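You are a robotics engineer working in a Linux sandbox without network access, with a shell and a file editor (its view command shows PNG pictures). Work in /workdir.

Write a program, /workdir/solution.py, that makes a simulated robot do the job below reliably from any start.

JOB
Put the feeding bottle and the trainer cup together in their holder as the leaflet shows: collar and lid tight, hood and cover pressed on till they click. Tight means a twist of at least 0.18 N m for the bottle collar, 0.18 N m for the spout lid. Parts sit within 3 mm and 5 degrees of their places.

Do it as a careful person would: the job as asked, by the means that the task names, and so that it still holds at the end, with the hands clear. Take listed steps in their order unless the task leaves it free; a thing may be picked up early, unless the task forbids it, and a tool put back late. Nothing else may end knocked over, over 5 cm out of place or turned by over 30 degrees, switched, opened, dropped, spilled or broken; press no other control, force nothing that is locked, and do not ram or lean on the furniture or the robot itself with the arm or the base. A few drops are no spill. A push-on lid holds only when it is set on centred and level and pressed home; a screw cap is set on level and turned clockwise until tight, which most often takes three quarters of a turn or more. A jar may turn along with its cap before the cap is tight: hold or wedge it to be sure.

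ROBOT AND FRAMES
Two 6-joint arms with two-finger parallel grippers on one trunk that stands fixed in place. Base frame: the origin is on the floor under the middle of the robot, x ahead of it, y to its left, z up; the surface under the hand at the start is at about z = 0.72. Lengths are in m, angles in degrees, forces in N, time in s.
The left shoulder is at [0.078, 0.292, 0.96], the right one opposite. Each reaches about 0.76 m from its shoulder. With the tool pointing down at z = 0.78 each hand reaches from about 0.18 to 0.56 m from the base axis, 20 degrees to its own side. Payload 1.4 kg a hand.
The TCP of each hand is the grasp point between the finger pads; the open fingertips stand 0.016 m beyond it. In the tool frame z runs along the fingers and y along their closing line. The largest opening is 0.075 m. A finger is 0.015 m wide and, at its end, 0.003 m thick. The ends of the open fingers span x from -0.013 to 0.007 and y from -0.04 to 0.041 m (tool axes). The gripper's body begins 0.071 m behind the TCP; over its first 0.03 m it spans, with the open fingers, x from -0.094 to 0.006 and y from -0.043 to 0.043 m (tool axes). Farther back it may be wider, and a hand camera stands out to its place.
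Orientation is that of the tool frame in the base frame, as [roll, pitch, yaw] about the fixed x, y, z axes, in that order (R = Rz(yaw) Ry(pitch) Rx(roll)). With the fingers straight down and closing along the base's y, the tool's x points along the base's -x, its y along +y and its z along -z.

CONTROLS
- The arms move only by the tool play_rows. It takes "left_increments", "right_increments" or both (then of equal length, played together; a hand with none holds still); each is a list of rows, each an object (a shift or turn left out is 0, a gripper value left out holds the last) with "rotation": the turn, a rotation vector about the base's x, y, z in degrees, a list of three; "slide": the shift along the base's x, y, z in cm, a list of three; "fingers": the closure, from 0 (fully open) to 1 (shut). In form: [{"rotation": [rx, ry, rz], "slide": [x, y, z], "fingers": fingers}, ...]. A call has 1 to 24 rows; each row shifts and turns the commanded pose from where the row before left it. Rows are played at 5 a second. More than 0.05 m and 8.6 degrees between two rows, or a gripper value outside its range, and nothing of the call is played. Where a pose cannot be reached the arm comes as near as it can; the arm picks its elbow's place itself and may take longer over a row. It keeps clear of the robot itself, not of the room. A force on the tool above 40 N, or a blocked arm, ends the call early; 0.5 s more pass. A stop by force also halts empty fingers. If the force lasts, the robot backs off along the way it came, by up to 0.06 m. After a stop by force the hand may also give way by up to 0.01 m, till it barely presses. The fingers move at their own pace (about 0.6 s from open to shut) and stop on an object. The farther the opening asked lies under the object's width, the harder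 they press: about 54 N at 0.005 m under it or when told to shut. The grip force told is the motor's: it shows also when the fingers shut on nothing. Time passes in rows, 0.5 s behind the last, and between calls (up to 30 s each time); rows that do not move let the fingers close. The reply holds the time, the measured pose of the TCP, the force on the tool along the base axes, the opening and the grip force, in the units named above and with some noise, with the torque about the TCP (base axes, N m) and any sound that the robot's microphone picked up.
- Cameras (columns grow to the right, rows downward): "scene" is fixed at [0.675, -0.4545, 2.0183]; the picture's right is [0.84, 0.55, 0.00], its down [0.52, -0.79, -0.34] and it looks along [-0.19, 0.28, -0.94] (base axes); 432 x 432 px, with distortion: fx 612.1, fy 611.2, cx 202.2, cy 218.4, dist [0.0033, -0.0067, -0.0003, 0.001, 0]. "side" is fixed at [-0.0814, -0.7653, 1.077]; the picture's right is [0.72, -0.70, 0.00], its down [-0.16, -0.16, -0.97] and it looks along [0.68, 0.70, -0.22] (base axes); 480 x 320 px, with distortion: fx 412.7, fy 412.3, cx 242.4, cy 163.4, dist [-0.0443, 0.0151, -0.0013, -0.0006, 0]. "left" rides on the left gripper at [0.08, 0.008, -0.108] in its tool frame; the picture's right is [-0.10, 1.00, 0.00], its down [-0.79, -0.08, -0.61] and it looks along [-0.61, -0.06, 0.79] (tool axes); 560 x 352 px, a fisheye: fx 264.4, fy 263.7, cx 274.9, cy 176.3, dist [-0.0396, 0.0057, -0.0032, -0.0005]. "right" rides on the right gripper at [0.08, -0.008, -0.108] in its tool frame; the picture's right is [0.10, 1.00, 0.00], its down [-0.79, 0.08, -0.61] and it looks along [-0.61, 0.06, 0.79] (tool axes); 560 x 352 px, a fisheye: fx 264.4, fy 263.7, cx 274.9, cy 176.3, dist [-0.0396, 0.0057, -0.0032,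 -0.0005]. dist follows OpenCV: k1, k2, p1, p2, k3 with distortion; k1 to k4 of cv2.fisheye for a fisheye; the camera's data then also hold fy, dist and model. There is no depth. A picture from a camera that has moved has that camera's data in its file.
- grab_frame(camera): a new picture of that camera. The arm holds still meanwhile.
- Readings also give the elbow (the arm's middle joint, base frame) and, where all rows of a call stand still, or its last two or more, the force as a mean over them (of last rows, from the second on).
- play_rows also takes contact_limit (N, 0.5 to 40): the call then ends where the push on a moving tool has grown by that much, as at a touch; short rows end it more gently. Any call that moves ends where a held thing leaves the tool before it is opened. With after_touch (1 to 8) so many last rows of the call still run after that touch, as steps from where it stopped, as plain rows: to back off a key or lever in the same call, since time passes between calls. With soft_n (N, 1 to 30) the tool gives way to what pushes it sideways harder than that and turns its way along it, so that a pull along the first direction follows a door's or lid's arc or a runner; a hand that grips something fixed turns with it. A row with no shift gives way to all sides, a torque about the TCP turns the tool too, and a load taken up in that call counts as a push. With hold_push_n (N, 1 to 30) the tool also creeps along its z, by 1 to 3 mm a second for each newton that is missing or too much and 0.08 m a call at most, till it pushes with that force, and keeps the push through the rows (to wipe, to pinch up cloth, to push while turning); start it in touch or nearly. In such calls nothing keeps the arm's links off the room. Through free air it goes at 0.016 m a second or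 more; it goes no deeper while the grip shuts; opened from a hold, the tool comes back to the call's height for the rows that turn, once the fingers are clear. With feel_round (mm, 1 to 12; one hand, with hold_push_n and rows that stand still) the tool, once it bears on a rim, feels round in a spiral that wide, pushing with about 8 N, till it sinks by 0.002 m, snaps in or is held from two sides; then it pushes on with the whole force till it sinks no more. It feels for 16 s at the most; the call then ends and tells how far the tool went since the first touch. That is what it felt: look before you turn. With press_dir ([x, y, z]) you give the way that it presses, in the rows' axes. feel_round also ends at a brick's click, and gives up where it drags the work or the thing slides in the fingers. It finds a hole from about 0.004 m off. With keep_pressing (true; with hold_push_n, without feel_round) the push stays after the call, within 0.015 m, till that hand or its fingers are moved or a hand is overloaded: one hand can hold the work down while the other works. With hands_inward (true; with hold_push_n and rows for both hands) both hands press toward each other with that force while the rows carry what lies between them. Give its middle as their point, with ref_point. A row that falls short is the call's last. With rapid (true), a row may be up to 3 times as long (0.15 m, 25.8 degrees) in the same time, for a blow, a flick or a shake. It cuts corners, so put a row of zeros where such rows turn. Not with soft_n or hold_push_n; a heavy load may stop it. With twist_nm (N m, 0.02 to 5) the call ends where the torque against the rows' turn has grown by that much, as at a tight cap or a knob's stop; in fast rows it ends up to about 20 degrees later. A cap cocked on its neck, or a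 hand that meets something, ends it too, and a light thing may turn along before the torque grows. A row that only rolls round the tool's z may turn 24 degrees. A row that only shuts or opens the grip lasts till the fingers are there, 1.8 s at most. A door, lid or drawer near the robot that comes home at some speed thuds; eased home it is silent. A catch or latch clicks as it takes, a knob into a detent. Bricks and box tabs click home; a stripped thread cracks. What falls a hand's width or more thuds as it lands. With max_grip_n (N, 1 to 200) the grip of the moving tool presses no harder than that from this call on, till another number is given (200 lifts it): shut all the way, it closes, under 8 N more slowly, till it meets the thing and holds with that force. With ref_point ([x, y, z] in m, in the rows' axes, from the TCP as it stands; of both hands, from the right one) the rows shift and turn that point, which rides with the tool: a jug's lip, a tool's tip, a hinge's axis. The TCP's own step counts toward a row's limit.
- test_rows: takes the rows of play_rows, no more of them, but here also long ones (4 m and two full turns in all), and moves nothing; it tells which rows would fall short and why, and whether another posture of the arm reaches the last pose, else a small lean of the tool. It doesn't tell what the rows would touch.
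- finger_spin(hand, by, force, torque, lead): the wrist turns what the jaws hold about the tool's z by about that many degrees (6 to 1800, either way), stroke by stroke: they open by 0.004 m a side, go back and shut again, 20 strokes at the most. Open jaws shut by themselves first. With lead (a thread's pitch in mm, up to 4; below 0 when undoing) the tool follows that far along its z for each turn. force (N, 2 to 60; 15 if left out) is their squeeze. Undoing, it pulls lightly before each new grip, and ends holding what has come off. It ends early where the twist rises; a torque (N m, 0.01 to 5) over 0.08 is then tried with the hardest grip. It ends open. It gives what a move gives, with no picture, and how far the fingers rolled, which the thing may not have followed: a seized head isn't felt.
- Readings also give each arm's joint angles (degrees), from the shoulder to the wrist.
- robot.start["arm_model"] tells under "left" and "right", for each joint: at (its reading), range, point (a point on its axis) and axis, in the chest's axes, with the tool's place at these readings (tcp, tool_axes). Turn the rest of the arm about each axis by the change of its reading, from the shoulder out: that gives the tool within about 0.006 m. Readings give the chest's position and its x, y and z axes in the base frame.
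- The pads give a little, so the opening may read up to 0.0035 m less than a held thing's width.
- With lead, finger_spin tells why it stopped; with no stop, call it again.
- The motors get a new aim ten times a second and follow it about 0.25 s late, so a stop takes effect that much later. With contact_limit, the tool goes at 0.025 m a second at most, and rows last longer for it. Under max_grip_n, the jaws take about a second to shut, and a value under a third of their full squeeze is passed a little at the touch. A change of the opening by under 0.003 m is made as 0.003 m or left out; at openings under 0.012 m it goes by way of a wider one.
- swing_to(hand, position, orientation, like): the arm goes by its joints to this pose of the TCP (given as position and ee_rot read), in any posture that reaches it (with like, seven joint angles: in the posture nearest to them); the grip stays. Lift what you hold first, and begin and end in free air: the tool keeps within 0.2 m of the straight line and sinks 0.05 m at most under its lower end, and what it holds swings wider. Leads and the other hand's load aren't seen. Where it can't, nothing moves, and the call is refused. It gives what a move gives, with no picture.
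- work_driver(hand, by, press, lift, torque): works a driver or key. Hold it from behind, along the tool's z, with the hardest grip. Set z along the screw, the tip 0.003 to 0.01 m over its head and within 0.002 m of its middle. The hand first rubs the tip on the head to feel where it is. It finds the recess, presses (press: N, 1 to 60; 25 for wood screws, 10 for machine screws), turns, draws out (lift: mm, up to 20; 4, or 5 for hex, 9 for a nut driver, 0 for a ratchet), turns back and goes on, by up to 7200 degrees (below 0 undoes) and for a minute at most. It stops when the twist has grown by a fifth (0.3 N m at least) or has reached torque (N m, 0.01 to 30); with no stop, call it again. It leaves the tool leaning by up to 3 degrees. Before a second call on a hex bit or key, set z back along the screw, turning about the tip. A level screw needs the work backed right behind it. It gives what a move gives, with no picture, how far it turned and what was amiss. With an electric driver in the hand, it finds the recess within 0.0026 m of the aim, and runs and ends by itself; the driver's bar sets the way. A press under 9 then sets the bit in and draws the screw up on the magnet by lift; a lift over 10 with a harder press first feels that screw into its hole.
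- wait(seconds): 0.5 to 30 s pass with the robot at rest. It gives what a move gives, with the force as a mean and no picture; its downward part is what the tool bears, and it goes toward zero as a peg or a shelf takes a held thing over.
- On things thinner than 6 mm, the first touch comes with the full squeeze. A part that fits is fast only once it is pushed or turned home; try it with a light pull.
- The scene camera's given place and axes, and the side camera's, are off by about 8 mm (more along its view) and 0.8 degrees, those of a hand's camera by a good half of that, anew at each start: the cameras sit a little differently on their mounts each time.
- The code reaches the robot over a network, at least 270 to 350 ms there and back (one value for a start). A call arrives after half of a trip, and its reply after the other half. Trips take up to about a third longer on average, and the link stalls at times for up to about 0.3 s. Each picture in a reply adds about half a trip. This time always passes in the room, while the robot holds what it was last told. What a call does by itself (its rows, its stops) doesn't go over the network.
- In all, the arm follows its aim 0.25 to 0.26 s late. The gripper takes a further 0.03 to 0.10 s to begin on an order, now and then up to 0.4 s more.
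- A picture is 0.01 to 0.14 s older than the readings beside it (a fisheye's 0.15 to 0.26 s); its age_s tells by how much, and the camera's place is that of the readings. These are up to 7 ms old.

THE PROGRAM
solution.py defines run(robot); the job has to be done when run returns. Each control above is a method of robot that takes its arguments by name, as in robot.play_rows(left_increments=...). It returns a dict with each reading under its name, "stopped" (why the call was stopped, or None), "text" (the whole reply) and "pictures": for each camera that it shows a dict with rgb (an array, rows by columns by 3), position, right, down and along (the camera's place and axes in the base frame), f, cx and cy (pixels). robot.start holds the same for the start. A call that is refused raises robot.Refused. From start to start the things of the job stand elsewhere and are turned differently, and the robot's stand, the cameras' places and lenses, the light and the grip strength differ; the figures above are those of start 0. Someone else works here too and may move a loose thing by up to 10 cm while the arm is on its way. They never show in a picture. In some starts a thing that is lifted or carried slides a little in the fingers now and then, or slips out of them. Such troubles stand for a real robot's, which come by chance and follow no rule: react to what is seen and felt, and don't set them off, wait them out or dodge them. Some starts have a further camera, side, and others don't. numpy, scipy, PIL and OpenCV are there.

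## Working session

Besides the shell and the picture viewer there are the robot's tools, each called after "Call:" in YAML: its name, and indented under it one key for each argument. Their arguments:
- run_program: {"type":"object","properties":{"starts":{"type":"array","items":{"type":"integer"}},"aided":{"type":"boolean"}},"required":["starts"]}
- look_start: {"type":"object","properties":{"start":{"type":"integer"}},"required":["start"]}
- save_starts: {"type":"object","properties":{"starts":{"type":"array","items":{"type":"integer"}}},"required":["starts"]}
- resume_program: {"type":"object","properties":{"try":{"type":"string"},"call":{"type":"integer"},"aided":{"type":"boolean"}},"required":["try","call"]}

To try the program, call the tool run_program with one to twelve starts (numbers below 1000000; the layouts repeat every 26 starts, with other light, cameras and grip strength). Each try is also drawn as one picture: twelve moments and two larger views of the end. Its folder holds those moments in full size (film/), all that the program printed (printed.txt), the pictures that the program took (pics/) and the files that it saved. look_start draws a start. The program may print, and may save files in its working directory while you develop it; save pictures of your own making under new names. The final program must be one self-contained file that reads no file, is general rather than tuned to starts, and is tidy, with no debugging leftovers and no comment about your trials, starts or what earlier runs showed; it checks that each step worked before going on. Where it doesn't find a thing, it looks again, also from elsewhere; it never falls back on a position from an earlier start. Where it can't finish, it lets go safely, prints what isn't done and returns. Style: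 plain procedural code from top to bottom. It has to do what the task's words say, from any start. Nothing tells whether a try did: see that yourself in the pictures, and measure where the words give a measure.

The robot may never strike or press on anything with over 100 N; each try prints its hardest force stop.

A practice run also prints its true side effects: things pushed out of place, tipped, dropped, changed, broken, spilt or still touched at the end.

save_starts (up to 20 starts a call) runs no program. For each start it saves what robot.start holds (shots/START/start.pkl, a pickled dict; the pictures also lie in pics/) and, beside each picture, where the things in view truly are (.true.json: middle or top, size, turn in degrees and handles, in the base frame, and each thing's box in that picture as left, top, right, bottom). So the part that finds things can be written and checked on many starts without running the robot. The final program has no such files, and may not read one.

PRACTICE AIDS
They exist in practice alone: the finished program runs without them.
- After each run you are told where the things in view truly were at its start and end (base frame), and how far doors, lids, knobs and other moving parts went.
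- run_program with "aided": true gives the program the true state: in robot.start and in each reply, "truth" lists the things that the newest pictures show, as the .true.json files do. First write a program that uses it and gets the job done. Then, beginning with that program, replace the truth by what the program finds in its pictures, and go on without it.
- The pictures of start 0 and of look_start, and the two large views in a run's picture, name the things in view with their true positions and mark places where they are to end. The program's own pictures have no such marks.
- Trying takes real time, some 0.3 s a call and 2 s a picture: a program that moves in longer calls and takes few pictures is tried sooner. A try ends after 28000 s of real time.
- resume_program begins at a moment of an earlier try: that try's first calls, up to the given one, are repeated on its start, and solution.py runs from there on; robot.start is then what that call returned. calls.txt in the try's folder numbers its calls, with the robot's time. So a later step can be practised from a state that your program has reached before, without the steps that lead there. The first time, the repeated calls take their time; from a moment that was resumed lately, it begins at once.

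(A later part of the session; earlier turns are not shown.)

```bash
cd /workdir; cat src/c_edges.py src/d_belief.py
```

```text
# ---------------------------------------------------------------- edges in pictures

def prepare(pic):
    """Adds copies of the picture with its colour cast and exposure taken out: one for colours, one for edges."""
    rgb = pic["rgb"].astype(np.float32)
    sample = rgb[::4, ::4].reshape(-1, 3)
    sample = sample[sample.mean(1) > 25]
    cast_colour = np.median(sample / sample.mean(1, keepdims=True), axis=0)
    pic["colours"] = (rgb / cast_colour * 0.88 / np.percentile(sample.mean(1), 85)).astype(np.float32)
    pic["image"] = pic["colours"] ** 1.7
    return pic


def placed_solids(things):
    """(thing's name, solid, solid's pose) for all solids of things given as {name: (solids, pose)}."""
    return [(name, solid, T @ solid["frame"]) for name, (solids, T) in things.items() for solid in solids]


def cast(solids, eye, rays):
    """Distance along each ray to each solid."""
    return np.stack([ray_hits(solid, apply(inverse(T), eye), rays @ inverse(T)[:3, :3].T) for _, solid, T in solids], 1)


def expected_edges(pic, camera, things, wanted):
    """The edges of the wanted things that the camera should see, with the colours on both sides."""
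    solids, eye = placed_solids(things), camera[:3, 3]
    parts = [np.zeros((0, 11))]
    for index, (name, solid, T) in enumerate(solids):
        if name in wanted and solid["outlined"]:
            spacing = 0.006 if name == "tray" else 3.0 * np.linalg.norm(T[:3, 3] - eye) / pic["f"]
            rows = outline(solid, apply(inverse(T), eye), spacing)
            parts.append(np.c_[apply(T, rows[:, :3]), rows[:, 3:6] @ T[:3, :3].T, rows[:, 6:9] @ T[:3, :3].T, rows[:, 9:], np.full(len(rows), index)])
    rows = np.vstack(parts)
    rows = rows[in_picture(pic, project(pic, apply(inverse(camera), rows[:, :3])))]
    points, crease, own = rows[:, :3], rows[:, 9] > 0, rows[:, 10].astype(int)
    sight, distance = unit(points - eye), np.linalg.norm(points - eye, axis=1)
    across = unit(np.cross(sight, rows[:, 3:6]))
    across *= np.where((across * rows[:, 6:9]).sum(1) < 0, -1, 1)[:, None]
    colours = np.array([solid["colour"] for _, solid, _ in solids] + [BACKDROP])
    seen, sides = np.ones(len(rows), bool), []
    for offset in (-1.5, 0.0, 2.5):
        hits = cast(solids, eye, unit(sight + offset / pic["f"] * across))
        if offset:
            sides.append(np.where(np.isfinite(hits.min(1)), hits.argmin(1), -1))
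            hits[np.arange(len(rows)), own] = np.inf
        seen &= hits.min(1) > distance - (0.006 if offset else 0.002)
    seen &= (colours[own] != DARK).any(1) | (colours[sides[1]] != DARK).any(1)
    contrast = colours[own] - colours[sides[1]]
    contrast[crease | (sides[1] < 0) & (np.ptp(colours[own], axis=1) < 0.1) & (colours[own, 0] > 0.5)] = 0
    return dict(points=points[seen], across=across[seen], contrast=contrast[seen], colour=colours[own][seen],
                name=np.array([name for name, _, _ in solids])[own][seen], tangent=rows[seen, 3:6])


def edge_geometry(pic, camera, edges):
    """Pixel and picture normal of each edge point, and how its pixel moves along that normal with the point."""
    X = apply(inverse(camera), edges["points"])
    uv = project(pic, X)
    slope = np.stack([(project(pic, X + 1e-5 * axis) - uv) / 1e-5 for axis in camera[:3, :3]], 2)
    along = unit(np.einsum("nij,nj->ni", slope, edges["tangent"]))
    normal = np.c_[-along[:, 1], along[:, 0]]
    normal *= np.where(np.einsum("ni,nij,nj->n", normal, slope, edges["across"]) < 0, -1, 1)[:, None]
    return uv, normal, np.einsum("ni,nij->nj", normal, slope)


def likeness(colours, colour):
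    """How much each pixel looks like a thing of this colour, from 0 to 1."""
    light = colours.mean(-1)
    chroma = (colours - light[..., None]) / (light[..., None] + 0.08)
    saturation = np.linalg.norm(chroma, axis=-1)
    own = (np.array(colour) - np.mean(colour)) / (np.mean(colour) + 0.08)
    if np.ptp(colour) < 0.1:
        return np.clip((0.25 - saturation) / 0.1, 0, 1) * np.clip((light - 0.35) / 0.15, 0, 1)
    hue = np.clip((chroma @ unit(own) / (saturation + 1e-6) - 0.88) / 0.08, 0, 1)
    return (hue * np.clip(saturation / np.linalg.norm(own) * 3 - 0.75, 0, 1)).astype(np.float32)


def colour_ends(pic, line, colours):
    """How clearly each thing's own colour ends at each point of its line, be it in light or in shadow."""
    ends = np.zeros(line.shape[:2])
    for colour in np.unique(colours[np.ptp(colours, axis=1) > 0.1], axis=0):
        rows = (colours == colour).all(1)
        own = likeness(pixels_at(pic["colours"], line[rows]), colour)
        ends[rows, 5:-5] = np.clip(own[:, :-10] - own[:, 10:], 0, 1)
    return ends


def find_edges(pic, uv, normal, edges, reach):
    """For each expected edge: the offset (pixels along its normal) of the best match in the picture, its strength,
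    and whether the thing's colour ends where it is expected to."""
    most = np.ceil(np.max(reach)) + 3.5
    s = np.arange(-most, most + 0.1, 0.5)
    line = uv[:, None] + s[:, None] * normal[:, None]
    side = np.c_[-normal[:, 1], normal[:, 0]][:, None]
    profile = sum(pixels_at(pic["image"], line + k * side) for k in (-1, 0, 1)) / 3
    fall = -2 * gaussian_filter1d(profile, 1.4, axis=1, order=1, mode="nearest")
    contrast, ends = edges["contrast"], colour_ends(pic, line, edges["colour"])
    known = np.linalg.norm(contrast, axis=1) > 0.12
    wanted = contrast - 0.6 * contrast.mean(1, keepdims=True)
    score = np.where(known[:, None], np.einsum("nsc,nc->ns", fall, unit(wanted)), abs(fall.sum(2)) / np.sqrt(3))
    score = np.maximum(score, np.linalg.norm(fall, axis=2) * np.clip(2 * ends - 0.4, 0, 1))
    score *= np.where(known & (ends.max(1) > 0.6), 0.3 + 0.7 * np.clip(2 * ends, 0, 1).T, 1).T
    peak = np.zeros_like(score, bool)
    peak[:, 1:-1] = (score[:, 1:-1] > score[:, :-2]) & (score[:, 1:-1] >= score[:, 2:])
    reach = np.broadcast_to(reach, len(uv))[:, None]
    rank = np.where(peak & (abs(s) <= reach + 0.5) & in_picture(pic, line, 1), score * np.exp(-0.7 * (s / reach) ** 2), 0)
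    best = np.clip(rank.argmax(1), 1, len(s) - 2)
    a, b, c = (score[np.arange(len(uv)), best + k] for k in (-1, 0, 1))
    strength = b / np.sqrt(profile[np.arange(len(uv)), best].mean(1) + 0.05)
    offset = s[best] + 0.25 * np.clip((c - a) / (2 * b - a - c + 1e-9), -1, 1)
    return offset, np.where(rank.max(1, initial=0) > 0, strength, 0), ends[:, len(s) // 2] > 0.5


# ---------------------------------------------------------------- the arms' kinematics

JOINTS = [0, 1, 3, 4, 5, 6]
DOWN = np.diag([-1.0, 1.0, -1.0])
LEVER = np.array([1, 1, 1, 0.2, 0.2, 0.2])      # weighs a turn against a shift
ARMS = {}


def read_arm(start, hand):
    model, axes, chest = start["arm_model"][hand], np.array(start["chest axes"]).T, np.array(start["chest position"])
    u, _, v = np.linalg.svd(axes @ np.array(model["tool_axes"]).T)
    directions = unit(np.array(model["axis"])[JOINTS] @ axes.T)
    ARMS[hand] = dict(at=np.radians(model["at"])[JOINTS], range=np.radians(model["range"])[JOINTS], axes=directions,
                      skews=np.cross(np.eye(3), directions[:, None]), points=np.array(model["point"])[JOINTS] @ axes.T + chest,
                      tool=pose(axes @ model["tcp"] + chest, u @ v))


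def forward(hand, angles):
    """The tool's pose, its Jacobian and the joints' places."""
    arm, T, points, axes = ARMS[hand], np.eye(4), [], []
    for point, axis, K, a in zip(arm["points"], arm["axes"], arm["skews"], angles - arm["at"]):
        points.append(T[:3, :3] @ point + T[:3, 3])
        axes.append(T[:3, :3] @ axis)
        R = np.eye(3) + np.sin(a) * K + (1 - np.cos(a)) * K @ K
        T = T @ pose(point - R @ point, R)
    T, points, axes = T @ arm["tool"], np.array(points), np.array(axes)
    return T, np.vstack([np.cross(axes, T[:3, 3] - points).T, axes.T]), points


def joints_near(hand, target, angles, margin=0, rounds=3):
    """Joint angles, this many degrees inside their limits, that bring the tool as near to the target as they can."""
    low, high = ARMS[hand]["range"].T + np.radians([[margin], [-margin]])
    low[2] = max(low[2], np.radians(15 + 2 * margin))
    for _ in range(rounds):
        T, J, _ = forward(hand, angles)
        miss, J = LEVER * step_between(T, target), LEVER[:, None] * J
        if np.linalg.norm(miss) < 2e-5:
            break
        change = np.linalg.solve(J.T @ J + 2e-5 * np.eye(6), J.T @ miss)
        angles = np.clip(angles + change * min(1, 0.6 / abs(change).max()), low, high)
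    return angles


# ---------------------------------------------------------------- what the program believes
# One Kalman filter holds each thing's pose, each camera's mount, and how far each hand truly is from its reading:
# the arm's "bend" (joint offsets, sag, a shift of the stand) and its "slack", which changes as it moves.

NOW = {}        # the robot and its latest readings
MEAN = {}       # poses (of a held thing and of a hand's camera: in the tool's frame) and the arms' error vectors
SLOT = {}       # where each entry of MEAN stands in the covariance
CARRIER = {}    # the hand that a part or a camera moves with
KNOWN = set()   # the things whose place is known
COV = np.zeros((160, 160))
SLACK = np.r_[[0.0008] * 3, np.radians([0.2] * 3)]


def spread(level, upward, lean, yaw):
    """Standard deviations of a pose from mm and degrees."""
    return np.r_[np.array([level, level, upward]) / 1000, np.radians([lean, lean, yaw])]


def believe(name, value, sigmas):
    if name not in SLOT:
        first = max((s.stop for s in SLOT.values()), default=0)
        SLOT[name] = slice(first, first + len(sigmas))
    MEAN[name] = value
    COV[SLOT[name], :] = COV[:, SLOT[name]] = 0
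    doubt(name, sigmas)


def doubt(name, sigmas):
    COV[SLOT[name], SLOT[name]] += np.diag(np.square(sigmas))


def shift_belief(origin, change):
    for name, value in origin.items():
        MEAN[name] = nudged(value, change[SLOT[name]]) if value.ndim == 2 else value + change[SLOT[name]]


def bend_slope(hand, angles):
    """How the tool's true pose departs from its reading with each of the arm's errors."""
    _, J, points = forward(hand, angles)
    masses = np.array([(points[1] + points[2]) / 2, (points[2] + points[3]) / 2, points[3], points[4], points[5]])
    weight_torque = [J[3:, j] @ np.cross(np.array([14, 10, 4, 4, 7])[j - 1:] @ (masses[j - 1:] - points[j]), -UP) for j in (1, 2, 3)]
    return np.c_[J, J[:, 1:4] * weight_torque, np.eye(6)]


def note(reply):
    """Takes in new readings."""
    NOW["reply"] = reply
    for hand in HANDS:
        read = pose(reply[hand + "_position"], Rotation.from_euler("xyz", reply[hand + "_ee_rot"], degrees=True).as_matrix())
        angles = joints_near(hand, read, np.radians(reply[hand + "_joint angles"])[JOINTS])
        if hand in NOW:
            moved = step_between(NOW[hand]["read"], read)
            keep = np.exp(-np.linalg.norm(moved[:3]) / 0.06 - np.linalg.norm(moved[3:]) / 0.5)
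            slack = SLOT[hand + " slack"]
            MEAN[hand + " slack"] = keep * MEAN[hand + " slack"]
            COV[slack, :] *= keep
            COV[:, slack] *= keep
            doubt(hand + " slack", SLACK * np.sqrt(1 - keep ** 2))
        state = NOW.setdefault(hand, dict(command=read))
        state.update(read=read, angles=angles, bend=bend_slope(hand, angles), opening=reply[hand + "_opening"])
    return reply


def pose_of(name):
    """Where a thing, a camera or a hand's tool truly is."""
    if name in HANDS:
        return nudged(NOW[name]["read"], NOW[name]["bend"] @ MEAN[name + " bend"] + MEAN[name + " slack"])
    return pose_of(CARRIER[name]) @ MEAN[name] if name in CARRIER else MEAN[name]


def pose_slope(name):
    """How that pose changes with the filter's state (6 rows)."""
    slope, frame = np.zeros((6, len(COV))), np.eye(4)
    if name in HANDS:
        slope[:, SLOT[name + " bend"]], slope[:, SLOT[name + " slack"]] = NOW[name]["bend"], np.eye(6)
        return slope
    if name in CARRIER:
        slope, frame = pose_slope(CARRIER[name]), pose_of(CARRIER[name])
        slope[:3] += np.cross(slope[3:].T, frame[:3, :3] @ MEAN[name][:3, 3]).T
    slope[:, SLOT[name]] = np.kron(np.eye(2), frame[:3, :3])
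    return slope


def attach(name, carrier, sigmas):
    """From now on the part moves with this hand or thing (None: with nothing)."""
    T, slope, frame = pose_of(name), pose_slope(name), pose_of(carrier) if carrier else np.eye(4)
    CARRIER.pop(name, None)
    MEAN[name] = inverse(frame) @ T
    if carrier:
        CARRIER[name] = carrier
        carried = pose_slope(name)
        carried[:, SLOT[name]] = 0
        slope -= carried
    change = np.eye(len(COV))
    change[SLOT[name]] = np.kron(np.eye(2), frame[:3, :3].T) @ slope
    COV[:] = change @ COV @ change.T
    doubt(name, sigmas)


def impose(name, slope, miss, sigmas):
    """Takes in what must hold for a part's pose on its carrier: slope @ its change = miss."""
    H = np.zeros((len(miss), len(COV)))
    H[:, SLOT[name]] = slope
    gain = COV @ H.T @ inverse(H @ COV @ H.T + np.diag(np.square(sigmas)))
    shift_belief(dict(MEAN), gain @ miss)
    COV[:] -= gain @ H @ COV


def centre_in_fingers(name):
    """A round part that is gripped stands midway between the fingers and square to their closing line."""
    centre, axis = MEAN[name][:3, 3], MEAN[name][:3, 2]
    closing, to_pads = np.array([0.0, 1.0, 0.0]), axis * (axis @ (PADS - centre))
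    slope = [np.r_[closing, np.cross(to_pads, closing)], np.r_[0, 0, 0, np.cross(axis, closing)]]
    impose(name, slope, -np.array([(centre + to_pads)[1], axis[1]]), [0.0005, np.radians(0.7)])


def loosen(name, slide, pivot):
    """A gripped part may have slid along the pads (mm) or pivoted about the closing line (degrees)."""
    closing = np.array([0.0, 1.0, 0.0])
    swing = np.radians(pivot) * np.r_[np.cross(closing, MEAN[name][:3, 3] - PADS), closing]
    COV[SLOT[name], SLOT[name]] += np.outer(swing, swing)
    doubt(name, np.r_[slide / 1000 * np.array([1, 0.1, 1]), np.radians([0.1, 0, 0.1])])


def start_belief(robot):
    for table in (NOW, MEAN, SLOT, CARRIER, KNOWN):
        table.clear()
    start = robot.start
    NOW["robot"] = robot
    for hand in HANDS:
        read_arm(start, hand)
        believe(hand + " bend", np.zeros(15), np.r_[np.radians([0.7, 1.5, 1.5, 2.5, 2.5, 2.5, 0.15, 0.2, 0.7]), spread(3, 3, 0.4, 0.4)])
        believe(hand + " slack", np.zeros(6), SLACK)
    note(start)
    for hand in HANDS:
        CARRIER[hand + " camera"] = hand
        believe(hand + " camera", inverse(NOW[hand]["read"]) @ camera_pose(start["pictures"][hand]), spread(4, 4, 0.35, 0.35))
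    believe("scene camera", camera_pose(start["pictures"]["scene"]), spread(8, 12, 0.7, 0.7))
    for name in SHAPES:
        believe(name, pose((0.48, 0, TRAY_TOP)), np.zeros(6))


def scene_things(camera):
    things = {name: (SHAPES[name], pose_of(name)) for name in SHAPES if name in KNOWN}
    if "teat" in things and CARRIER.get("teat") in HANDS:
        closing = MEAN["teat"][1, :3]
        squash = np.clip(1 - (NOW[CARRIER["teat"]]["opening"] + 0.0003) / 0.027, 0, 0.4)
        things["teat"] = (SHAPES["teat"], pose_of("teat") @ pose(rotation=np.eye(3) - squash * np.outer(closing, closing)))
    for hand in HANDS:
        things[hand] = (gripper_solids(NOW[hand]["opening"]) + (WRIST if hand != camera else []), pose_of(hand))
    return things


def take_picture(camera):
    return prepare(dict(NOW["robot"].grab_frame(camera=camera)["pictures"][camera], name=camera))


def match(pic, wanted, first=0.0, widest=22):
    """Moves the belief till the wanted things' outlines lie on the picture's edges.
    Returns the information gained, and for each thing the share of its edge points that were found and their number."""
    origin, camera, change = dict(MEAN), pic["name"] + " camera", np.zeros(len(COV)) + first
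    shift_belief(origin, change)
    reach, information, shares = {}, np.zeros_like(COV), {}
    for _ in range(9):
        eye = pose_of(camera)
        edges = expected_edges(pic, eye, scene_things(pic["name"]), wanted)
        if len(edges["points"]) < 10:
            break
        uv, normal, slope = edge_geometry(pic, eye, edges)
        J = -np.c_[slope, np.cross(edges["points"] - eye[:3, 3], slope)] @ pose_slope(camera)
        groups = {name: edges["name"] == name for name in wanted if (edges["name"] == name).any()}
        width, weight = np.zeros(len(uv)), np.zeros(len(uv))
        for name, rows in groups.items():
            J[rows] += np.c_[slope[rows], np.cross(edges["points"][rows] - pose_of(name)[:3, 3], slope[rows])] @ pose_slope(name)
            unsure = np.sqrt(((J[rows] @ COV) * J[rows]).sum(1).max())
            reach[name] = max(2, 0.6 * reach[name]) if name in reach else np.clip(2.5 * unsure + 1.5, 3.3, widest)
            width[rows], weight[rows] = reach[name], 1 / max(2, rows.sum() / 25)
        offset, strength, colour_fits = find_edges(pic, uv, normal, edges, width)
        sure = np.where(np.linalg.norm(edges["contrast"], axis=1) > 0.12, 1, 0.35)
        weight *= sure * np.clip((strength - 0.015) / 0.05, 0, 1) / (width / 5) ** 2
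        offset, left = offset + J @ change, offset
        for scale in (0.8, 0.4, 0.25):
            robust = weight / (1 + (left / (scale * width)) ** 2)
            information = J.T @ (robust[:, None] * J)
            change = COV @ np.linalg.solve(np.eye(len(COV)) + information @ COV, J.T @ (robust * offset))
            left = offset - J @ change
        shift_belief(origin, change)
        found = (abs(left) < 0.9) & (strength > 0.03) | colour_fits
        shares = {name: (np.average(found[rows], weights=sure[rows]), rows.sum()) for name, rows in groups.items()}
        if width.max() <= 2:
            break
    return information, shares


def fit(pic, first=0.0, widest=22):
    """Updates the belief from a picture. Returns the things that it confirms and those that it contradicts."""
    origin = dict(MEAN)
    wanted = [name for name in SHAPES if name in KNOWN] + [hand for hand in HANDS if hand == pic["name"]]
    missed = set()
    for _ in range(3):
        information, shares = match(pic, wanted, first, widest)
        poor = {name for name, (share, _) in shares.items() if share < 0.4}
        missed |= {name for name in poor if shares[name][1] >= 30}
        if not poor:
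            COV[:] = COV @ np.linalg.inv(np.eye(len(COV)) + information @ COV)
            COV[:] = (COV + COV.T) / 2
            return {name for name, (share, count) in shares.items() if share > 0.5 and count >= 20}, missed
        MEAN.update(origin)
        wanted = [name for name in wanted if name not in poor]
    return set(), missed


def look(camera):
    pic = take_picture(camera)
    for name in sorted(KNOWN):
        if CARRIER.get(name) in HANDS:
            loosen(name, 0.4, 0.8)
        else:
            doubt(name, spread(0.15 if name in PARTS else 0.02, 0.02, 0.01, 0.01))
    if "ring" in KNOWN and COV[SLOT["ring"], SLOT["ring"]][5, 5] > 0.1:
        ring, sigmas = pose_of("ring"), np.sqrt(np.diag(COV)[SLOT["ring"]])
        change = wrapped(handle_yaw(pic, ring[:3, 3]) - yaw_of(ring), 180)
        believe("ring", MEAN["ring"] @ pose(rotation=yaw_turn(change)), np.r_[sigmas[:5], np.radians(4)])
    return fit(pic)


# ---------------------------------------------------------------- finding things

def register(pic):
    """A rough search for tray and holder in a picture. Returns the change of the state that puts them there, and its score."""
    rim = np.array([(s * 0.11, y, 0, s, 0, 0) for s in (-1, 1) for y in np.linspace(-0.27, 0.27, 14)]
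                   + [(x, s * 0.28, 0, 0, s, 0) for s in (-1, 1) for x in np.linspace(-0.1, 0.1, 8)])
    plate = np.array([(s * 0.037, y, 0.004, s, 0, 0) for s in (-1, 1) for y in np.linspace(-0.08, 0.08, 7)]
                     + [(x, s * 0.09, 0.004, 0, s, 0) for s in (-1, 1) for x in (-0.025, 0, 0.025)]) + np.r_[HOLDER_ON_TRAY, 0, 0, 0]
    borders = np.r_[rim, plate * [1, 1, 1, -1, -1, -1]]
    points = np.r_[borders[:, :3] + 0.012 * borders[:, 3:], borders[:, :3] - 0.012 * borders[:, 3:], [np.add(HOLDER_ON_TRAY, (0, -0.052, 0.01))]]
    features = cv2.GaussianBlur(np.dstack([np.minimum(pic["colours"].min(2), 0.8), likeness(pic["colours"], GREEN)]), (0, 0), 2.5)
    camera, tray = pose_of(pic["name"] + " camera"), pose_of("tray")
    seen_from, tray_slope = pose_slope(pic["name"] + " camera"), pose_slope("tray")
    slope = tray_slope - seen_from
    slope[:3] -= np.cross(seen_from[3:].T, tray[:3, 3] - camera[:3, 3]).T
    prior = slope @ COV @ slope.T + 1e-12 * np.eye(6)
    random = np.random.default_rng(0)
    steps = random.multivariate_normal(np.zeros(6), 1.5 * prior, 12000)
    for keep in (60, 40, 30, 20, 1):
        placed = np.einsum("sij,nj->sni", turn(steps[:, 3:]) @ tray[:3, :3], points) + tray[:3, 3] + steps[:, None, :3]
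        uv = project(pic, apply(inverse(camera), placed))
        values = pixels_at(features, uv) * in_picture(pic, uv)[..., None]
        n = len(borders)
        both = in_picture(pic, uv[:, :n]) & in_picture(pic, uv[:, n:-1])
        contrast = np.clip((values[:, :n, 0] - values[:, n:-1, 0]) / 0.3, -0.5, 1) * both
        score = 0.5 * contrast[:, :len(rim)].mean(1) + 0.35 * contrast[:, len(rim):].mean(1) + 0.15 * values[:, -1, 1]
        best = steps[np.argsort(-score)[:keep]]
        jitter = random.multivariate_normal(np.zeros(6), prior, 2000) * random.uniform(0.02, 0.35, (2000, 1))
        steps = np.r_[best, best[random.integers(keep, size=2000)] + jitter]
    return COV @ slope.T @ np.linalg.solve(prior, best[0]), score.max()


def rest_height(name, xy):
    """The height of a part's origin where it stands at these places."""
    local = apply(inverse(pose_of("tray")), np.c_[xy, np.zeros(len(xy))])[:, :2]
    ground = np.where((abs(local) < (0.11, 0.28)).all(1), TRAY_TOP, TABLE)
    if name == "ring":
        return np.where(np.linalg.norm(local - RING_POST[:2], axis=1) < 0.012, TRAY_TOP + RING_ON_POST, ground + RING_ON_HANDLES)
    return ground


def likely_places(pic, name, count=4):
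    """Places on a grid round the tray where an upright part's outline and colour suit the picture best."""
    camera, solid = pose_of(pic["name"] + " camera"), SHAPES[name][0]
    xs, ys = np.arange(-0.25, 0.13, 0.004), np.arange(-0.42, 0.42, 0.004)
    places = apply(pose_of("tray"), np.stack(np.meshgrid(xs, ys, [0], indexing="ij"), -1).reshape(-1, 3))
    places[:, 2] = rest_height(name, places[:, :2])
    to_eye = camera[:3, 3] - places
    distance, score = np.hypot(to_eye[:, 0], to_eye[:, 1]), np.zeros(len(places))
    neutral = np.ptp(solid["colour"]) < 0.1
    features = np.dstack([likeness(pic["colours"], solid["colour"]), pic["colours"].mean(2)])
    visible = in_picture(pic, project(pic, apply(inverse(camera), places + 0.02 * UP))) & (distance < 0.35)
    for band in np.unique(np.round(distance[visible] / 0.05)):
        cells = np.flatnonzero(visible & (np.round(distance / 0.05) == band))
        eye = np.array([distance[cells].mean(), 0, to_eye[cells, 2].mean()])
        rows = outline(solid, eye, 0.004)
        across = unit(np.cross(rows[:, :3] - eye, rows[:, 3:6]))
        across *= np.sign((across * rows[:, 6:9]).sum(1))[:, None] * (0.0015 if name == "ring" else 0.0028)
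        rim = ~np.isfinite(ray_hits(solid, eye, unit(rows[:, :3] + across - eye)))
        chosen = np.flatnonzero(rim)[np.linspace(0, rim.sum() - 1, 30).astype(int)]
        points = np.r_[rows[chosen, :3] - across[chosen], rows[chosen, :3] + across[chosen]]
        bearings = turn(np.arctan2(to_eye[cells, 1], to_eye[cells, 0])[:, None] * UP)
        uv = project(pic, apply(inverse(camera), points @ bearings.transpose(0, 2, 1) + places[cells, None]))
        inside, outside = np.split(pixels_at(features, uv), 2, axis=1)
        drop = inside - outside
        evidence = inside[..., 0] * np.clip(abs(drop[..., 1]) / 0.12, 0, 1) if neutral else drop[..., 0]
        score[cells] = (evidence * in_picture(pic, uv[:, :30])).mean(1)
    peaks = np.flatnonzero((score == maximum_filter(score.reshape(len(xs), -1), 7).ravel()) & (score > 0.25))
    return places[peaks[np.argsort(-score[peaks])[:count]]]


def handle_yaw(pic, place):
    """The direction in which the ring's handles show."""
    yaws = np.arange(-90, 90, 3)
    points = [(s * x / 1000, 0, z / 1000) for x, z in [(31, 3)] + HANDLE for s in (-1, 1)]
    uv = project(pic, apply(inverse(pose_of(pic["name"] + " camera")), np.array([apply(pose(place, yaw_turn(a)), points) for a in yaws])))
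    return yaws[gaussian_filter1d(pixels_at(likeness(pic["colours"], ORANGE), uv).mean(1), 1, mode="wrap").argmax()]


def search(pic, name):
    """Looks for a part anywhere in a picture whose camera is placed. True if it is found."""
    KNOWN.discard(name)
    CARRIER.pop(name, None)
    sigmas = spread(3, 2, 3, 4) if name == "ring" else spread(3, 1, 0.5, 0)
    trials = []
    for place in likely_places(pic, name):
        if any(np.linalg.norm(pose_of(other)[:2, 3] - place[:2]) < 0.035 for other in KNOWN & set(PARTS) if other not in CARRIER):
            continue
        if (abs(apply(inverse(pose_of("holder")), place)[:2]) < (0.045, 0.1)).all():
            continue
        believe(name, pose(place, yaw_turn(handle_yaw(pic, place) if name == "ring" else 0)), sigmas)
        origin = dict(MEAN)
        KNOWN.add(name)
        share, count = match(pic, [name])[1].get(name, (0, 0))
        KNOWN.discard(name)
        trials.append((share * min(1, count / 30), MEAN[name]))
        MEAN.update(origin)
    share, found = max(trials, key=lambda trial: trial[0], default=(0, None))
    if share > 0.55:
        believe(name, found, sigmas)
        KNOWN.add(name)
    return name in KNOWN


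def find_tray(pic):
    """Places the camera of this picture by the tray and its holder. True if they are found."""
    if "tray" not in KNOWN:
        believe("tray", pose((0.48, 0, TRAY_TOP)), spread(90, 0, 0, 15))
    origin, before, known = dict(MEAN), COV.copy(), set(KNOWN)
    first, score = register(pic)
    if "tray" not in KNOWN:
        shift_belief(origin, first)
        believe("tray", MEAN["tray"], spread(20, 0, 0, 3))
        believe("holder", MEAN["tray"] @ pose(HOLDER_ON_TRAY), spread(20, 0, 0, 3))
        KNOWN.update(("tray", "holder"))
        first = 0.0
    if score > 0.35 and {"tray", "holder"} <= fit(pic, first, 12)[0]:
        return True
    MEAN.update(origin)
    COV[:] = before
    KNOWN.intersection_update(known)
    return False
```

```bash
cd /workdir; cat src/e_motion.py
```

```text
# ---------------------------------------------------------------- moving the hands

FULL_OPENING = 0.075
FINGERTIP = np.array([0.002, 0.0, 0.016])
DEAD_BAND = np.radians([0.24, 0.85, 0.52, 0.48, 0.45, 0.45])      # how far a joint's command leads before the joint moves
STIFFNESS = np.array([80.0, 80.0, 80.0, 10.0, 10.0, 10.0])       # N m for each radian
SIDE = dict(left=1, right=-1)
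OTHER = dict(left="right", right="left")


class Trouble(Exception):
    """A step did not work."""


def play(hand, commands, opening=None, **options):
    """Plays rows that lead through the commanded poses."""
    state, rows = NOW[hand], []
    for before, after in zip([state["command"]] + commands, commands):
        step = step_between(before, after)
        count = int(max(np.linalg.norm(step[:3]) / 0.045, np.linalg.norm(step[3:]) / np.radians(8))) + 1
        rows += [dict(slide=(100 * step[:3] / count).tolist(), rotation=np.degrees(step[3:] / count).tolist()) for _ in range(count)]
    if opening is not None:
        rows[0]["fingers"] = float(np.clip(1 - opening / FULL_OPENING, 0, 1))
    for first in range(0, len(rows), 24):
        reply = note(NOW["robot"].play_rows(**{hand + "_increments": rows[first:first + 24]}, **options))
        if reply["stopped"] or "reach" in reply["text"]:
            state["command"] = state["read"]
            raise Trouble(f"the {hand} hand was stopped: {reply['stopped'] or 'out of reach'}")
    state["command"] = commands[-1]
    return reply


def reading_for(hand, T, angles):
    """What the tool reads when it is truly at T, in about this posture."""
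    return nudged(T, -bend_slope(hand, angles) @ MEAN[hand + " bend"] - MEAN[hand + " slack"])


def joints_for(hand, T, angles):
    return joints_near(hand, reading_for(hand, T, joints_near(hand, reading_for(hand, T, angles), angles)), angles)


def lead_of(hand):
    """How far each joint's command is ahead of the joint."""
    return joints_near(hand, NOW[hand]["command"], NOW[hand]["angles"], rounds=6) - NOW[hand]["angles"]


def strain_for(hand, angles, push):
    """How far the soft joints' commands must lie beyond the joints for this downward push (N)."""
    return -push * forward(hand, angles)[1][2] / STIFFNESS


def follow(hand, path, push=0.0, **options):
    """Leads the tool through true poses. Each joint's command runs ahead by what its friction and the push take."""
    angles, lead, commands = NOW[hand]["angles"], np.clip(lead_of(hand), -DEAD_BAND, DEAD_BAND), []
    for T, force in zip(path, np.broadcast_to(push, len(path))):
        goal = joints_for(hand, T, angles)
        angles, lead = goal, np.clip(lead + 4 * (goal - angles), -DEAD_BAND, DEAD_BAND)
        commands.append(forward(hand, angles + lead + strain_for(hand, angles, force))[0])
    return play(hand, commands, **options)


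def ease_off(hand):
    """Takes all push off the tool, which stays where it is."""
    step = step_between(NOW[hand]["command"], NOW[hand]["read"])
    play(hand, [nudged(NOW[hand]["command"], share * step) for share in (0.25, 0.5, 0.75, 1)])


def distance(A, B):
    return np.linalg.norm(LEVER * step_between(A, B))


def glide(hand, target, pace=0.025, **options):
    """One straight move to a true pose of the tool."""
    here = pose_of(hand)
    step = step_between(here, target)
    count = int(max(np.linalg.norm(step[:3]) / pace, np.linalg.norm(step[3:]) / np.radians(5))) + 1
    return follow(hand, [nudged(here, share * step) for share in np.arange(1, count + 1) / count], **options)


def sweep(hand, target, **options):
    """A move through free air. The joints' lead at its end shows where their commands truly are."""
    before = NOW[hand]["angles"]
    glide(hand, target, **options)
    lead, moved = lead_of(hand), NOW[hand]["angles"] - before
    expected = np.where(abs(moved) > 0.03, np.sign(moved) * DEAD_BAND, np.clip(lead, -DEAD_BAND, DEAD_BAND))
    excess = lead - np.clip(lead, expected - 0.5 * DEAD_BAND, expected + 0.5 * DEAD_BAND)
    NOW[hand]["command"] = forward(hand, NOW[hand]["angles"] + lead - np.clip(0.6 * excess, -DEAD_BAND, DEAD_BAND))[0]


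def settle(hand, target, tolerance=0.001, tries=4, pace=0.006):
    """Moves and corrects till the tool is at the target, more exactly sideways than in height."""
    for _ in range(tries):
        miss = step_between(pose_of(hand), target)
        if np.linalg.norm(miss[:3] * (1, 1, 0.5)) < tolerance and np.linalg.norm(miss[3:]) < 20 * tolerance:
            return
        glide(hand, target, pace)


def set_fingers(hand, opening, force=200):
    return play(hand, [NOW[hand]["command"]] * 3, opening, max_grip_n=force)


def tool_pose(tip, yaw, tilt):
    """The tool with its fingertips at a point, tilted away from the robot's side and turned about the vertical."""
    R = yaw_turn(yaw) @ turn(np.radians([0, -tilt, 0])) @ DOWN
    return pose(tip - R @ FINGERTIP, R)


def tool_yaw(T):
    return np.degrees(np.arctan2(-T[0, 1], T[1, 1]))


def swung(T, centre, degrees):
    """T turned about the vertical through the centre."""
    return pose(centre, yaw_turn(degrees)) @ pose(-centre) @ T


def bearing_from(hand, point):
    return np.degrees(np.arctan2(*(point - ARMS[hand]["points"][0])[1::-1]))


def reachable(hand, T, push=0.0):
    """Whether the arm can take its tool to this true pose, and push down there."""
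    angles = np.radians([10, 35, 85, 35, 90, 0])
    reading = reading_for(hand, T, joints_near(hand, T, angles, 7, 6))
    angles = joints_near(hand, reading, angles, 7, 12)
    low, high = ARMS[hand]["range"].T + np.radians([[3], [-3]])
    strained = angles + strain_for(hand, angles, push)
    return distance(forward(hand, angles)[0], reading) < 5e-4 and (low < strained).all() and (strained < high).all() and strained[2] > 0.3


def carried_by(carrier):
    return [name for name in PARTS if name in KNOWN and CARRIER.get(name) == carrier]


def with_load(name):
    """The thing and all that moves with it."""
    return [name] + [part for load in carried_by(name) for part in with_load(load)]


def obstacles(hand, ignored=()):
    """Points on all that the hand must keep clear of: things, the tray's posts, the leaflet and the other hand."""
    names = KNOWN - set(ignored) - set(with_load(hand)) - {"tray"}
    points = [apply(pose_of(name), SURFACE[name]) for name in sorted(names)]
    if OTHER[hand] not in ignored:
        points.append(apply(pose_of(OTHER[hand]), surface_points(gripper_solids(NOW[OTHER[hand]]["opening"]) + WRIST)))
    if "tray" in KNOWN:
        points.append(apply(pose_of("tray"), np.r_[surface_points(SHAPES["tray"][1:3]), LEAFLET]))
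    return np.vstack(points)


def hand_solids(hand, opening=None):
    """The convex solids of a hand and of what it holds."""
    solids = gripper_solids(NOW[hand]["opening"] if opening is None else opening) + WRIST
    return solids + [block(1000 * apply(MEAN[name], SURFACE[name]), DARK) for name in carried_by(hand)]


def clearance(solids, T, points, floor=TRAY_TOP):
    """About the least distance between the solids, placed at T, and the points or the floor."""
    local = apply(inverse(T), points[np.linalg.norm(points - T[:3, 3], axis=1) < 0.3])
    gaps = [apply(T, solid["corners"])[:, 2].min() - floor for solid in solids]
    for solid in solids:
        near = local[((local > solid["corners"].min(0) - 0.04) & (local < solid["corners"].max(0) + 0.04)).all(1)]
        gaps.append((near @ solid["planes"][:, :3].T + solid["planes"][:, 3]).max(1).min(initial=0.04))
    return min(gaps)


def travel(hand, target, opening=None):
    """Up, across at the lowest height that clears everything, and down to the target."""
    here, solids, points = pose_of(hand), hand_solids(hand), obstacles(hand)
    lowest = min(here[2, 3], target[2, 3]) if KNOWN >= set(PARTS) else TRAY_TOP + 0.17
    for height in np.arange(lowest, 1.02, 0.012):
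        first, last = raised(here, max(0, height - here[2, 3])), raised(target, max(0, height - target[2, 3]))
        step = step_between(first, last)
        shares = np.linspace(0, 1, int(np.linalg.norm(step * [1, 1, 1, 0.15, 0.15, 0.15]) / 0.015) + 2)
        if all(clearance(solids, nudged(first, share * step), points) > 0.018 for share in shares):
            break
    for waypoint, nearness in ((first, 0.004), (last, 0.008), (target, 0.004)):
        for _ in range(3):
            miss = step_between(pose_of(hand), waypoint)
            if np.linalg.norm(miss[:3]) < nearness and np.linalg.norm(miss[3:]) < 0.05:
                break
            sweep(hand, waypoint, opening=opening if waypoint is not first else None)


def park(hand):
    """Takes the hand out of the way, to where its camera watches the holder from the side."""
    middle = pose_of("holder")[1, 3] if "holder" in KNOWN else 0.07 * SIDE[hand]
    target = tool_pose(np.array([0.33, middle + 0.35 * SIDE[hand], 0.94]), -42 * SIDE[hand], 22)
    if distance(pose_of(hand), target) > 0.025:
        travel(hand, target, FULL_OPENING)
```

```bash
cd /workdir; cat src/f_job.py
```

```text
# ---------------------------------------------------------------- looking round

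SEARCH_ORDER = ["cup", "ring", "lid", "cover", "vent", "hood", "teat", "bottle", "collar"]
VIEWS = [(-0.09, 0.11, 0), (-0.06, 0.17, -25), (-0.1, 0.04, 0), (-0.03, 0.28, -50), (-0.16, 0.22, 0)]


def loose_parts():
    return {name for name in PARTS if name in KNOWN and name not in CARRIER}


def inspect(hand, view):
    """Looks over one side of the tray, forgets the parts that are gone from their places and searches for all unknown ones."""
    x, y, yaw = view
    park(OTHER[hand])
    tray = pose_of("tray")
    travel(hand, tool_pose(apply(tray, (x, y * SIDE[hand], 0.21)), yaw_of(tray) + yaw * SIDE[hand], 15), FULL_OPENING)
    pic = take_picture(hand)
    if not NOW[hand].get("placed"):
        NOW[hand]["placed"] = find_tray(pic)
    if NOW[hand]["placed"]:
        KNOWN.difference_update(name for name in fit(pic)[1] & loose_parts() if level_distance(pose_of(name), pose_of(hand + " camera")) < 0.33)
        for name in SEARCH_ORDER:
            if name not in KNOWN:
                search(pic, name)
        fit(pic)


def survey():
    """Finds tray, holder and parts, and with them how far each hand is from its readings."""
    for hand in HANDS:
        park(hand)
    find_tray(take_picture("scene"))
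    for hand in HANDS:
        for number, view in enumerate(VIEWS):
            if number < 2 or not NOW[hand]["placed"]:
                inspect(hand, view)
        if not NOW[hand]["placed"]:
            raise Trouble(f"the {hand} hand's camera does not find the tray")


def locate(name):
    """Looks from one place after another till the part is found."""
    hands = sorted(HANDS, key=lambda hand: -SIDE[hand] * (pose_of(name)[1, 3] - pose_of("tray")[1, 3]))
    for hand, view in [(hand, view) for views in (VIEWS[:2], VIEWS[2:]) for hand in hands for view in views]:
        if name not in KNOWN:
            inspect(hand, view)
    return name in KNOWN


# ---------------------------------------------------------------- taking a part to its seat

# For each part: what it goes on and where it comes to rest there; how far above that seat it is clear of everything (entry)
# and where it has to be well centred (catch); the height of the fingertips on it, its width there and the grip force;
# and how far it sinks when it is screwed or snapped on.
STEPS = dict(
    bottle=dict(base="holder", seat=(0, 0.052, 0.005), entry=0.018, catch=0.018, tips=0.082, width=0.052, force=25),
    vent=dict(base="bottle", seat=(0, 0, 0.0495), entry=0.079, catch=0.011, tips=0.0835, width=0.017, force=20),
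    teat=dict(base="vent", seat=(0, 0, 0.0806), entry=0.009, catch=0.009, tips=0.0055, width=0.027, force=4),
    collar=dict(base="bottle", seat=(0, 0, 0.1215), entry=0.050, catch=0.011, tips=0.005, width=0.049, force=25, screw=0.0048),
    hood=dict(base="collar", seat=(0, 0, 0.0204), entry=0.035, catch=0.005, tips=0.007, width=0.0476, force=18, snap=0.002),
    cup=dict(base="holder", seat=(0, -0.052, 0.005), entry=0.018, catch=0.018, tips=0.048, width=0.056, force=25),
    ring=dict(base="cup", seat=(0, 0, 0.069), entry=0.066, catch=0.021, tips=-0.004, width=0.0566, force=20),
    lid=dict(base="cup", seat=(0, 0, 0.078), entry=0.012, catch=0.012, tips=0.008, width=0.056, force=25, screw=0.004),
    cover=dict(base="lid", seat=(0, 0, 0.0242), entry=0.025, catch=0.006, tips=0.007, width=0.0546, force=18, snap=0.002),
)
TIGHT_PUSH, SNAP_PUSH = 26, 42


def seat_of(name, yaw=0.0):
    """The pose in which the part comes to rest."""
    return pose(apply(pose_of(STEPS[name]["base"]), STEPS[name]["seat"]), yaw_turn(yaw))


def grasp_at(name, T, yaw, tilt):
    return tool_pose(apply(T, (0, 0, STEPS[name]["tips"])), yaw, tilt)


def opening_for(name):
    return min(FULL_OPENING, STEPS[name]["width"] + 0.02)


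def grasp_costs(name, hand, T, tilt, lift, points, push=0):
    """For each yaw at which the hand can hold the part at T, and lift it, how awkward or cramped that is."""
    costs, solids, bearing = {}, hand_solids(hand, opening_for(name)), bearing_from(hand, T[:3, 3])
    for yaw in np.round(bearing / 15) * 15 + np.arange(-75, 76, 15):
        grasp = grasp_at(name, T, yaw, tilt)
        if reachable(hand, grasp, push) and reachable(hand, raised(grasp, lift)):
            room = clearance(solids, grasp, points, -1)
            if room > 0.002 and clearance(solids[6:], grasp, points) > 0.008:
                costs[yaw] = abs(wrapped(yaw - bearing)) / 40 + 150 * max(0, 0.02 - room)
    return costs


def jar_of(name):
    return name if STEPS[name]["base"] == "holder" else jar_of(STEPS[name]["base"])


def plan_grasp(name):
    """Chooses hand, tilt, the tool's yaw at the part and how far it turns on the way to the seat."""
    part, seat, step, options = pose_of(name), seat_of(name), STEPS[name], []
    top = seat[2, 3] + step["entry"] + 0.03
    push = TIGHT_PUSH + 6 if "screw" in step else SNAP_PUSH if "snap" in step else 0
    for hand in HANDS:
        here, there = obstacles(hand, [name, OTHER[hand]]), obstacles(hand, with_load(jar_of(name)) + [name, OTHER[hand]])
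        across = 5 * max(0, -SIDE[hand] * (part[1, 3] - pose_of("holder")[1, 3]))
        for tilt in (22, 30, 38, 46):
            picks = grasp_costs(name, hand, part, tilt, max(0.05, top - part[2, 3]), here)
            if name == "ring":
                picks = {yaw: cost + 1 - abs(wrapped(yaw + 90 - yaw_of(part), 180)) / 90
                         for yaw, cost in picks.items() if abs(wrapped(yaw + 90 - yaw_of(part), 180)) > 44}
            places = grasp_costs(name, hand, seat, tilt, top - seat[2, 3], there, push) if picks else {}
            cost = across + (tilt - 22) / 10 + (0.4 * max(0, 8 - len(places)) if "screw" in step else 0)
            options += [(cost + picks[yaw] + places[end], hand, tilt, yaw, end - yaw) for yaw in picks for end in places]
    if not options:
        raise Trouble(f"no hand can take the {name} to its place")
    return min(options)[1:]


def height_of(name):
    return SURFACE[name][:, 2].max()


def look_twice(hand):
    """Looks with the hand's own camera and, from the side, with the other one."""
    (near, missed), (side, _) = look(hand), look(OTHER[hand])
    return near | side, missed - side


def grip(name, hand, force):
    """Shuts the fingers on the part, which moves with the hand from now on."""
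    set_fingers(hand, 0, force)
    attach(name, hand, np.r_[0.0006, 0.003, 0.0004, np.radians([2, 1, 1])])
    centre_in_fingers(name)


def pick(name, hand, tilt, yaw):
    step = STEPS[name]
    above = height_of(name) - step["tips"] + 0.02
    travel(hand, raised(grasp_at(name, pose_of(name), yaw, tilt), above), opening_for(name))
    set_fingers(hand, opening_for(name))
    for heights in ((above, 0.008), (0,), ()):
        if name not in look(hand)[0]:
            KNOWN.discard(name)
            raise Trouble(f"the {name} is not where it was")
        for height in heights:
            settle(hand, raised(grasp_at(name, pose_of(name), yaw, tilt), height), min(0.0025, 0.001 + height / 5))
    grip(name, hand, step["force"])
    look(hand)
    glide(hand, raised(pose_of(hand), 0.045 if name == "vent" else 0.02), 0.008)
    look(hand)


def holding_pose(name, yaw, height):
    """Where the tool is when the part in it stands this high over its seat."""
    return raised(seat_of(name, yaw), height) @ inverse(MEAN[name])


def set_down(name, hand, yaw):
    step = STEPS[name]
    travel(hand, holding_pose(name, yaw, step["entry"] + 0.014))
    loosen(name, 2, 3)
    look_twice(hand)
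    if step["entry"] > step["catch"]:
        settle(hand, holding_pose(name, yaw, step["entry"] + 0.005), 0.002)
        settle(hand, holding_pose(name, yaw, step["catch"] + 0.014), 0.002)
        look_twice(hand)
    settle(hand, holding_pose(name, yaw, step["catch"] + 0.007), 0.0012)
    look_twice(hand)
    settle(hand, holding_pose(name, yaw, step["catch"] + 0.003), 0.0007, 5)
    look(hand)
    glide(hand, holding_pose(name, yaw, 0.005 if name == "ring" else -0.002), 0.002)
    loosen(name, 1, 2)
    look_twice(hand)


def rest_on_base(name, sigmas):
    """The part is let go: it moves with its base from now on and is expected on its seat."""
    step = STEPS[name]
    attach(name, step["base"], spread(2, 6, 4, 1))
    seat = np.subtract(step["seat"], step.get("snap", 0) * UP)
    impose(name, np.eye(6)[:5], np.r_[seat - MEAN[name][:3, 3], np.cross(MEAN[name][:3, 2], UP)[:2]], sigmas[:5])


def back_off(name, hand):
    glide(hand, raised(pose_of(hand), height_of(name) - STEPS[name]["tips"] + 0.012), 0.01)


def release(name, hand):
    ease_off(hand)
    set_fingers(hand, opening_for(name))
    rest_on_base(name, spread(2, 0.5, 0.3, 0) if STEPS[name]["base"] == "holder" else spread(1, 2, 1.5, 0))
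    doubt(jar_of(name), spread(0.7, 0, 0, 0))
    back_off(name, hand)
    look_twice(hand)


# ---------------------------------------------------------------- screwing and pressing

def turning_range(name, hand, tilt):
    """The yaws between which the hand can turn the cap and push on it, round its present one."""
    cap, points = pose_of(name), obstacles(hand, with_load(jar_of(name)))
    bearing, ends = bearing_from(hand, cap[:3, 3]), []
    for way in (-5, 5):
        yaw = tool_yaw(pose_of(hand))
        while abs(yaw + way - bearing) < 70:
            grasp = grasp_at(name, cap, yaw + way, tilt)
            if not reachable(hand, grasp, TIGHT_PUSH + 6) or clearance(gripper_solids(opening_for(name)) + WRIST, grasp, points) < 0.012:
                break
            yaw += way
        ends.append(yaw)
    return ends


def open_on_cap(name, hand):
    """Lets go of a cap that is on its neck, and looks where it and its jar are now."""
    ease_off(hand)
    set_fingers(hand, opening_for(name))
    doubt("holder", spread(0.5, 0, 0, 0.5))
    doubt(jar_of(name), spread(1.5, 0, 0, 0))
    attach(name, STEPS[name]["base"], spread(3, 2, 3, 0))
    impose(name, np.eye(6)[[0, 1, 3, 4]], np.r_[-MEAN[name][:2, 3], np.cross(MEAN[name][:3, 2], UP)[:2]], spread(0.6, 0, 0.7, 0)[[0, 1, 3, 4]])
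    if name == "lid":
        doubt("ring", spread(0.3, 0.3, 0.3, 40))
    return look(hand)


def regrip(name, hand, tilt, yaw):
    """Swings the open fingers round the cap to this yaw and grips it again."""
    cap, start = pose_of(name), tool_yaw(pose_of(hand))
    follow(hand, [grasp_at(name, cap, between, tilt) for between in np.linspace(start, yaw, int(abs(yaw - start) / 6) + 2)[1:]])
    look(hand)
    settle(hand, grasp_at(name, pose_of(name), yaw, tilt), 0.001)
    grip(name, hand, 200)


def screw_tight(name, hand, tilt):
    """Turns the cap stroke by stroke. At each stroke's end a firm push wedges the jar in its socket and the twist is read."""
    low, high = turning_range(name, hand, tilt)
    print('range', low, high)
    for stroke in range(12):
        T, centre, room = pose_of(hand), pose_of(name)[:3, 3], tool_yaw(pose_of(hand)) - low
        free = room - 36 if stroke else room
        follow(hand, [swung(T, centre, -a) for a in np.linspace(0, free, int(abs(free) / 6) + 2)], 4)
        twists = []
        if stroke:
            follow(hand, [swung(T, centre, -free)] * 4, np.linspace(10, TIGHT_PUSH, 4))
            for first in (0, 12, 24):
                reply = follow(hand, [swung(T, centre, -free - first - a) for a in (3, 6, 9, 12)], TIGHT_PUSH)
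                twists.append(reply[hand + "_torque"][2])
        print('twists', twists)
        open_on_cap(name, hand)
        if stroke and min(twists[1:]) > 0.28:
            return
        regrip(name, hand, tilt, high)
    raise Trouble(f"the {name} does not get tight")


def align_handles(hand, tilt):
    """Turns the closed cup in its socket till the handles lie along the holder."""
    low, high = turning_range("lid", hand, tilt)
    for _ in range(4):
        off = wrapped(yaw_of(pose_of("ring")) - yaw_of(pose_of("holder")) - 90, 180)
        print('handles off', off)
        if abs(off) < 2.5:
            return
        by = -np.clip(off, low - high, high - low)
        regrip("lid", hand, tilt, (low + high - by) / 2)
        T, centre = pose_of(hand), pose_of("lid")[:3, 3]
        follow(hand, [swung(T, centre, a) for a in np.linspace(0, by, int(abs(by) / 5) + 2)])
        open_on_cap("lid", hand)


def press_home(name, hand):
    set_fingers(hand, 0, 30)
    T, pushes = pose_of(hand), np.arange(0, SNAP_PUSH + 1, 6)
    for before, push in zip(pushes, pushes[1:]):
        reply = follow(hand, [T] * 3, np.linspace(before, push, 4)[1:])
        if "snap" in reply.get("heard", ""):
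            return True
    return False


def do_step(name):
    if not locate(name):
        raise Trouble(f"the {name} is not to be found")
    hand, tilt, yaw, change = plan_grasp(name)
    print(name, hand, tilt, yaw, change)
    park(OTHER[hand])
    final_yaw = yaw_of(pose_of(name)) + change
    pick(name, hand, tilt, yaw)
    set_down(name, hand, final_yaw)
    if "screw" in STEPS[name]:
        screw_tight(name, hand, tilt)
        if name == "lid":
            align_handles(hand, tilt)
        back_off(name, hand)
        look_twice(hand)
    else:
        if "snap" in STEPS[name]:
            press_home(name, hand)
        release(name, hand)


def fit_part(name):
    for attempt in range(3):
        try:
            return do_step(name)
        except Trouble as trouble:
            print("TROUBLE", trouble)
            if "not where" not in str(trouble):
                raise


def run(robot):
    start_belief(robot)
    survey()
    for name in PARTS:
        fit_part(name)
    for hand in HANDS:
        park(hand)
```

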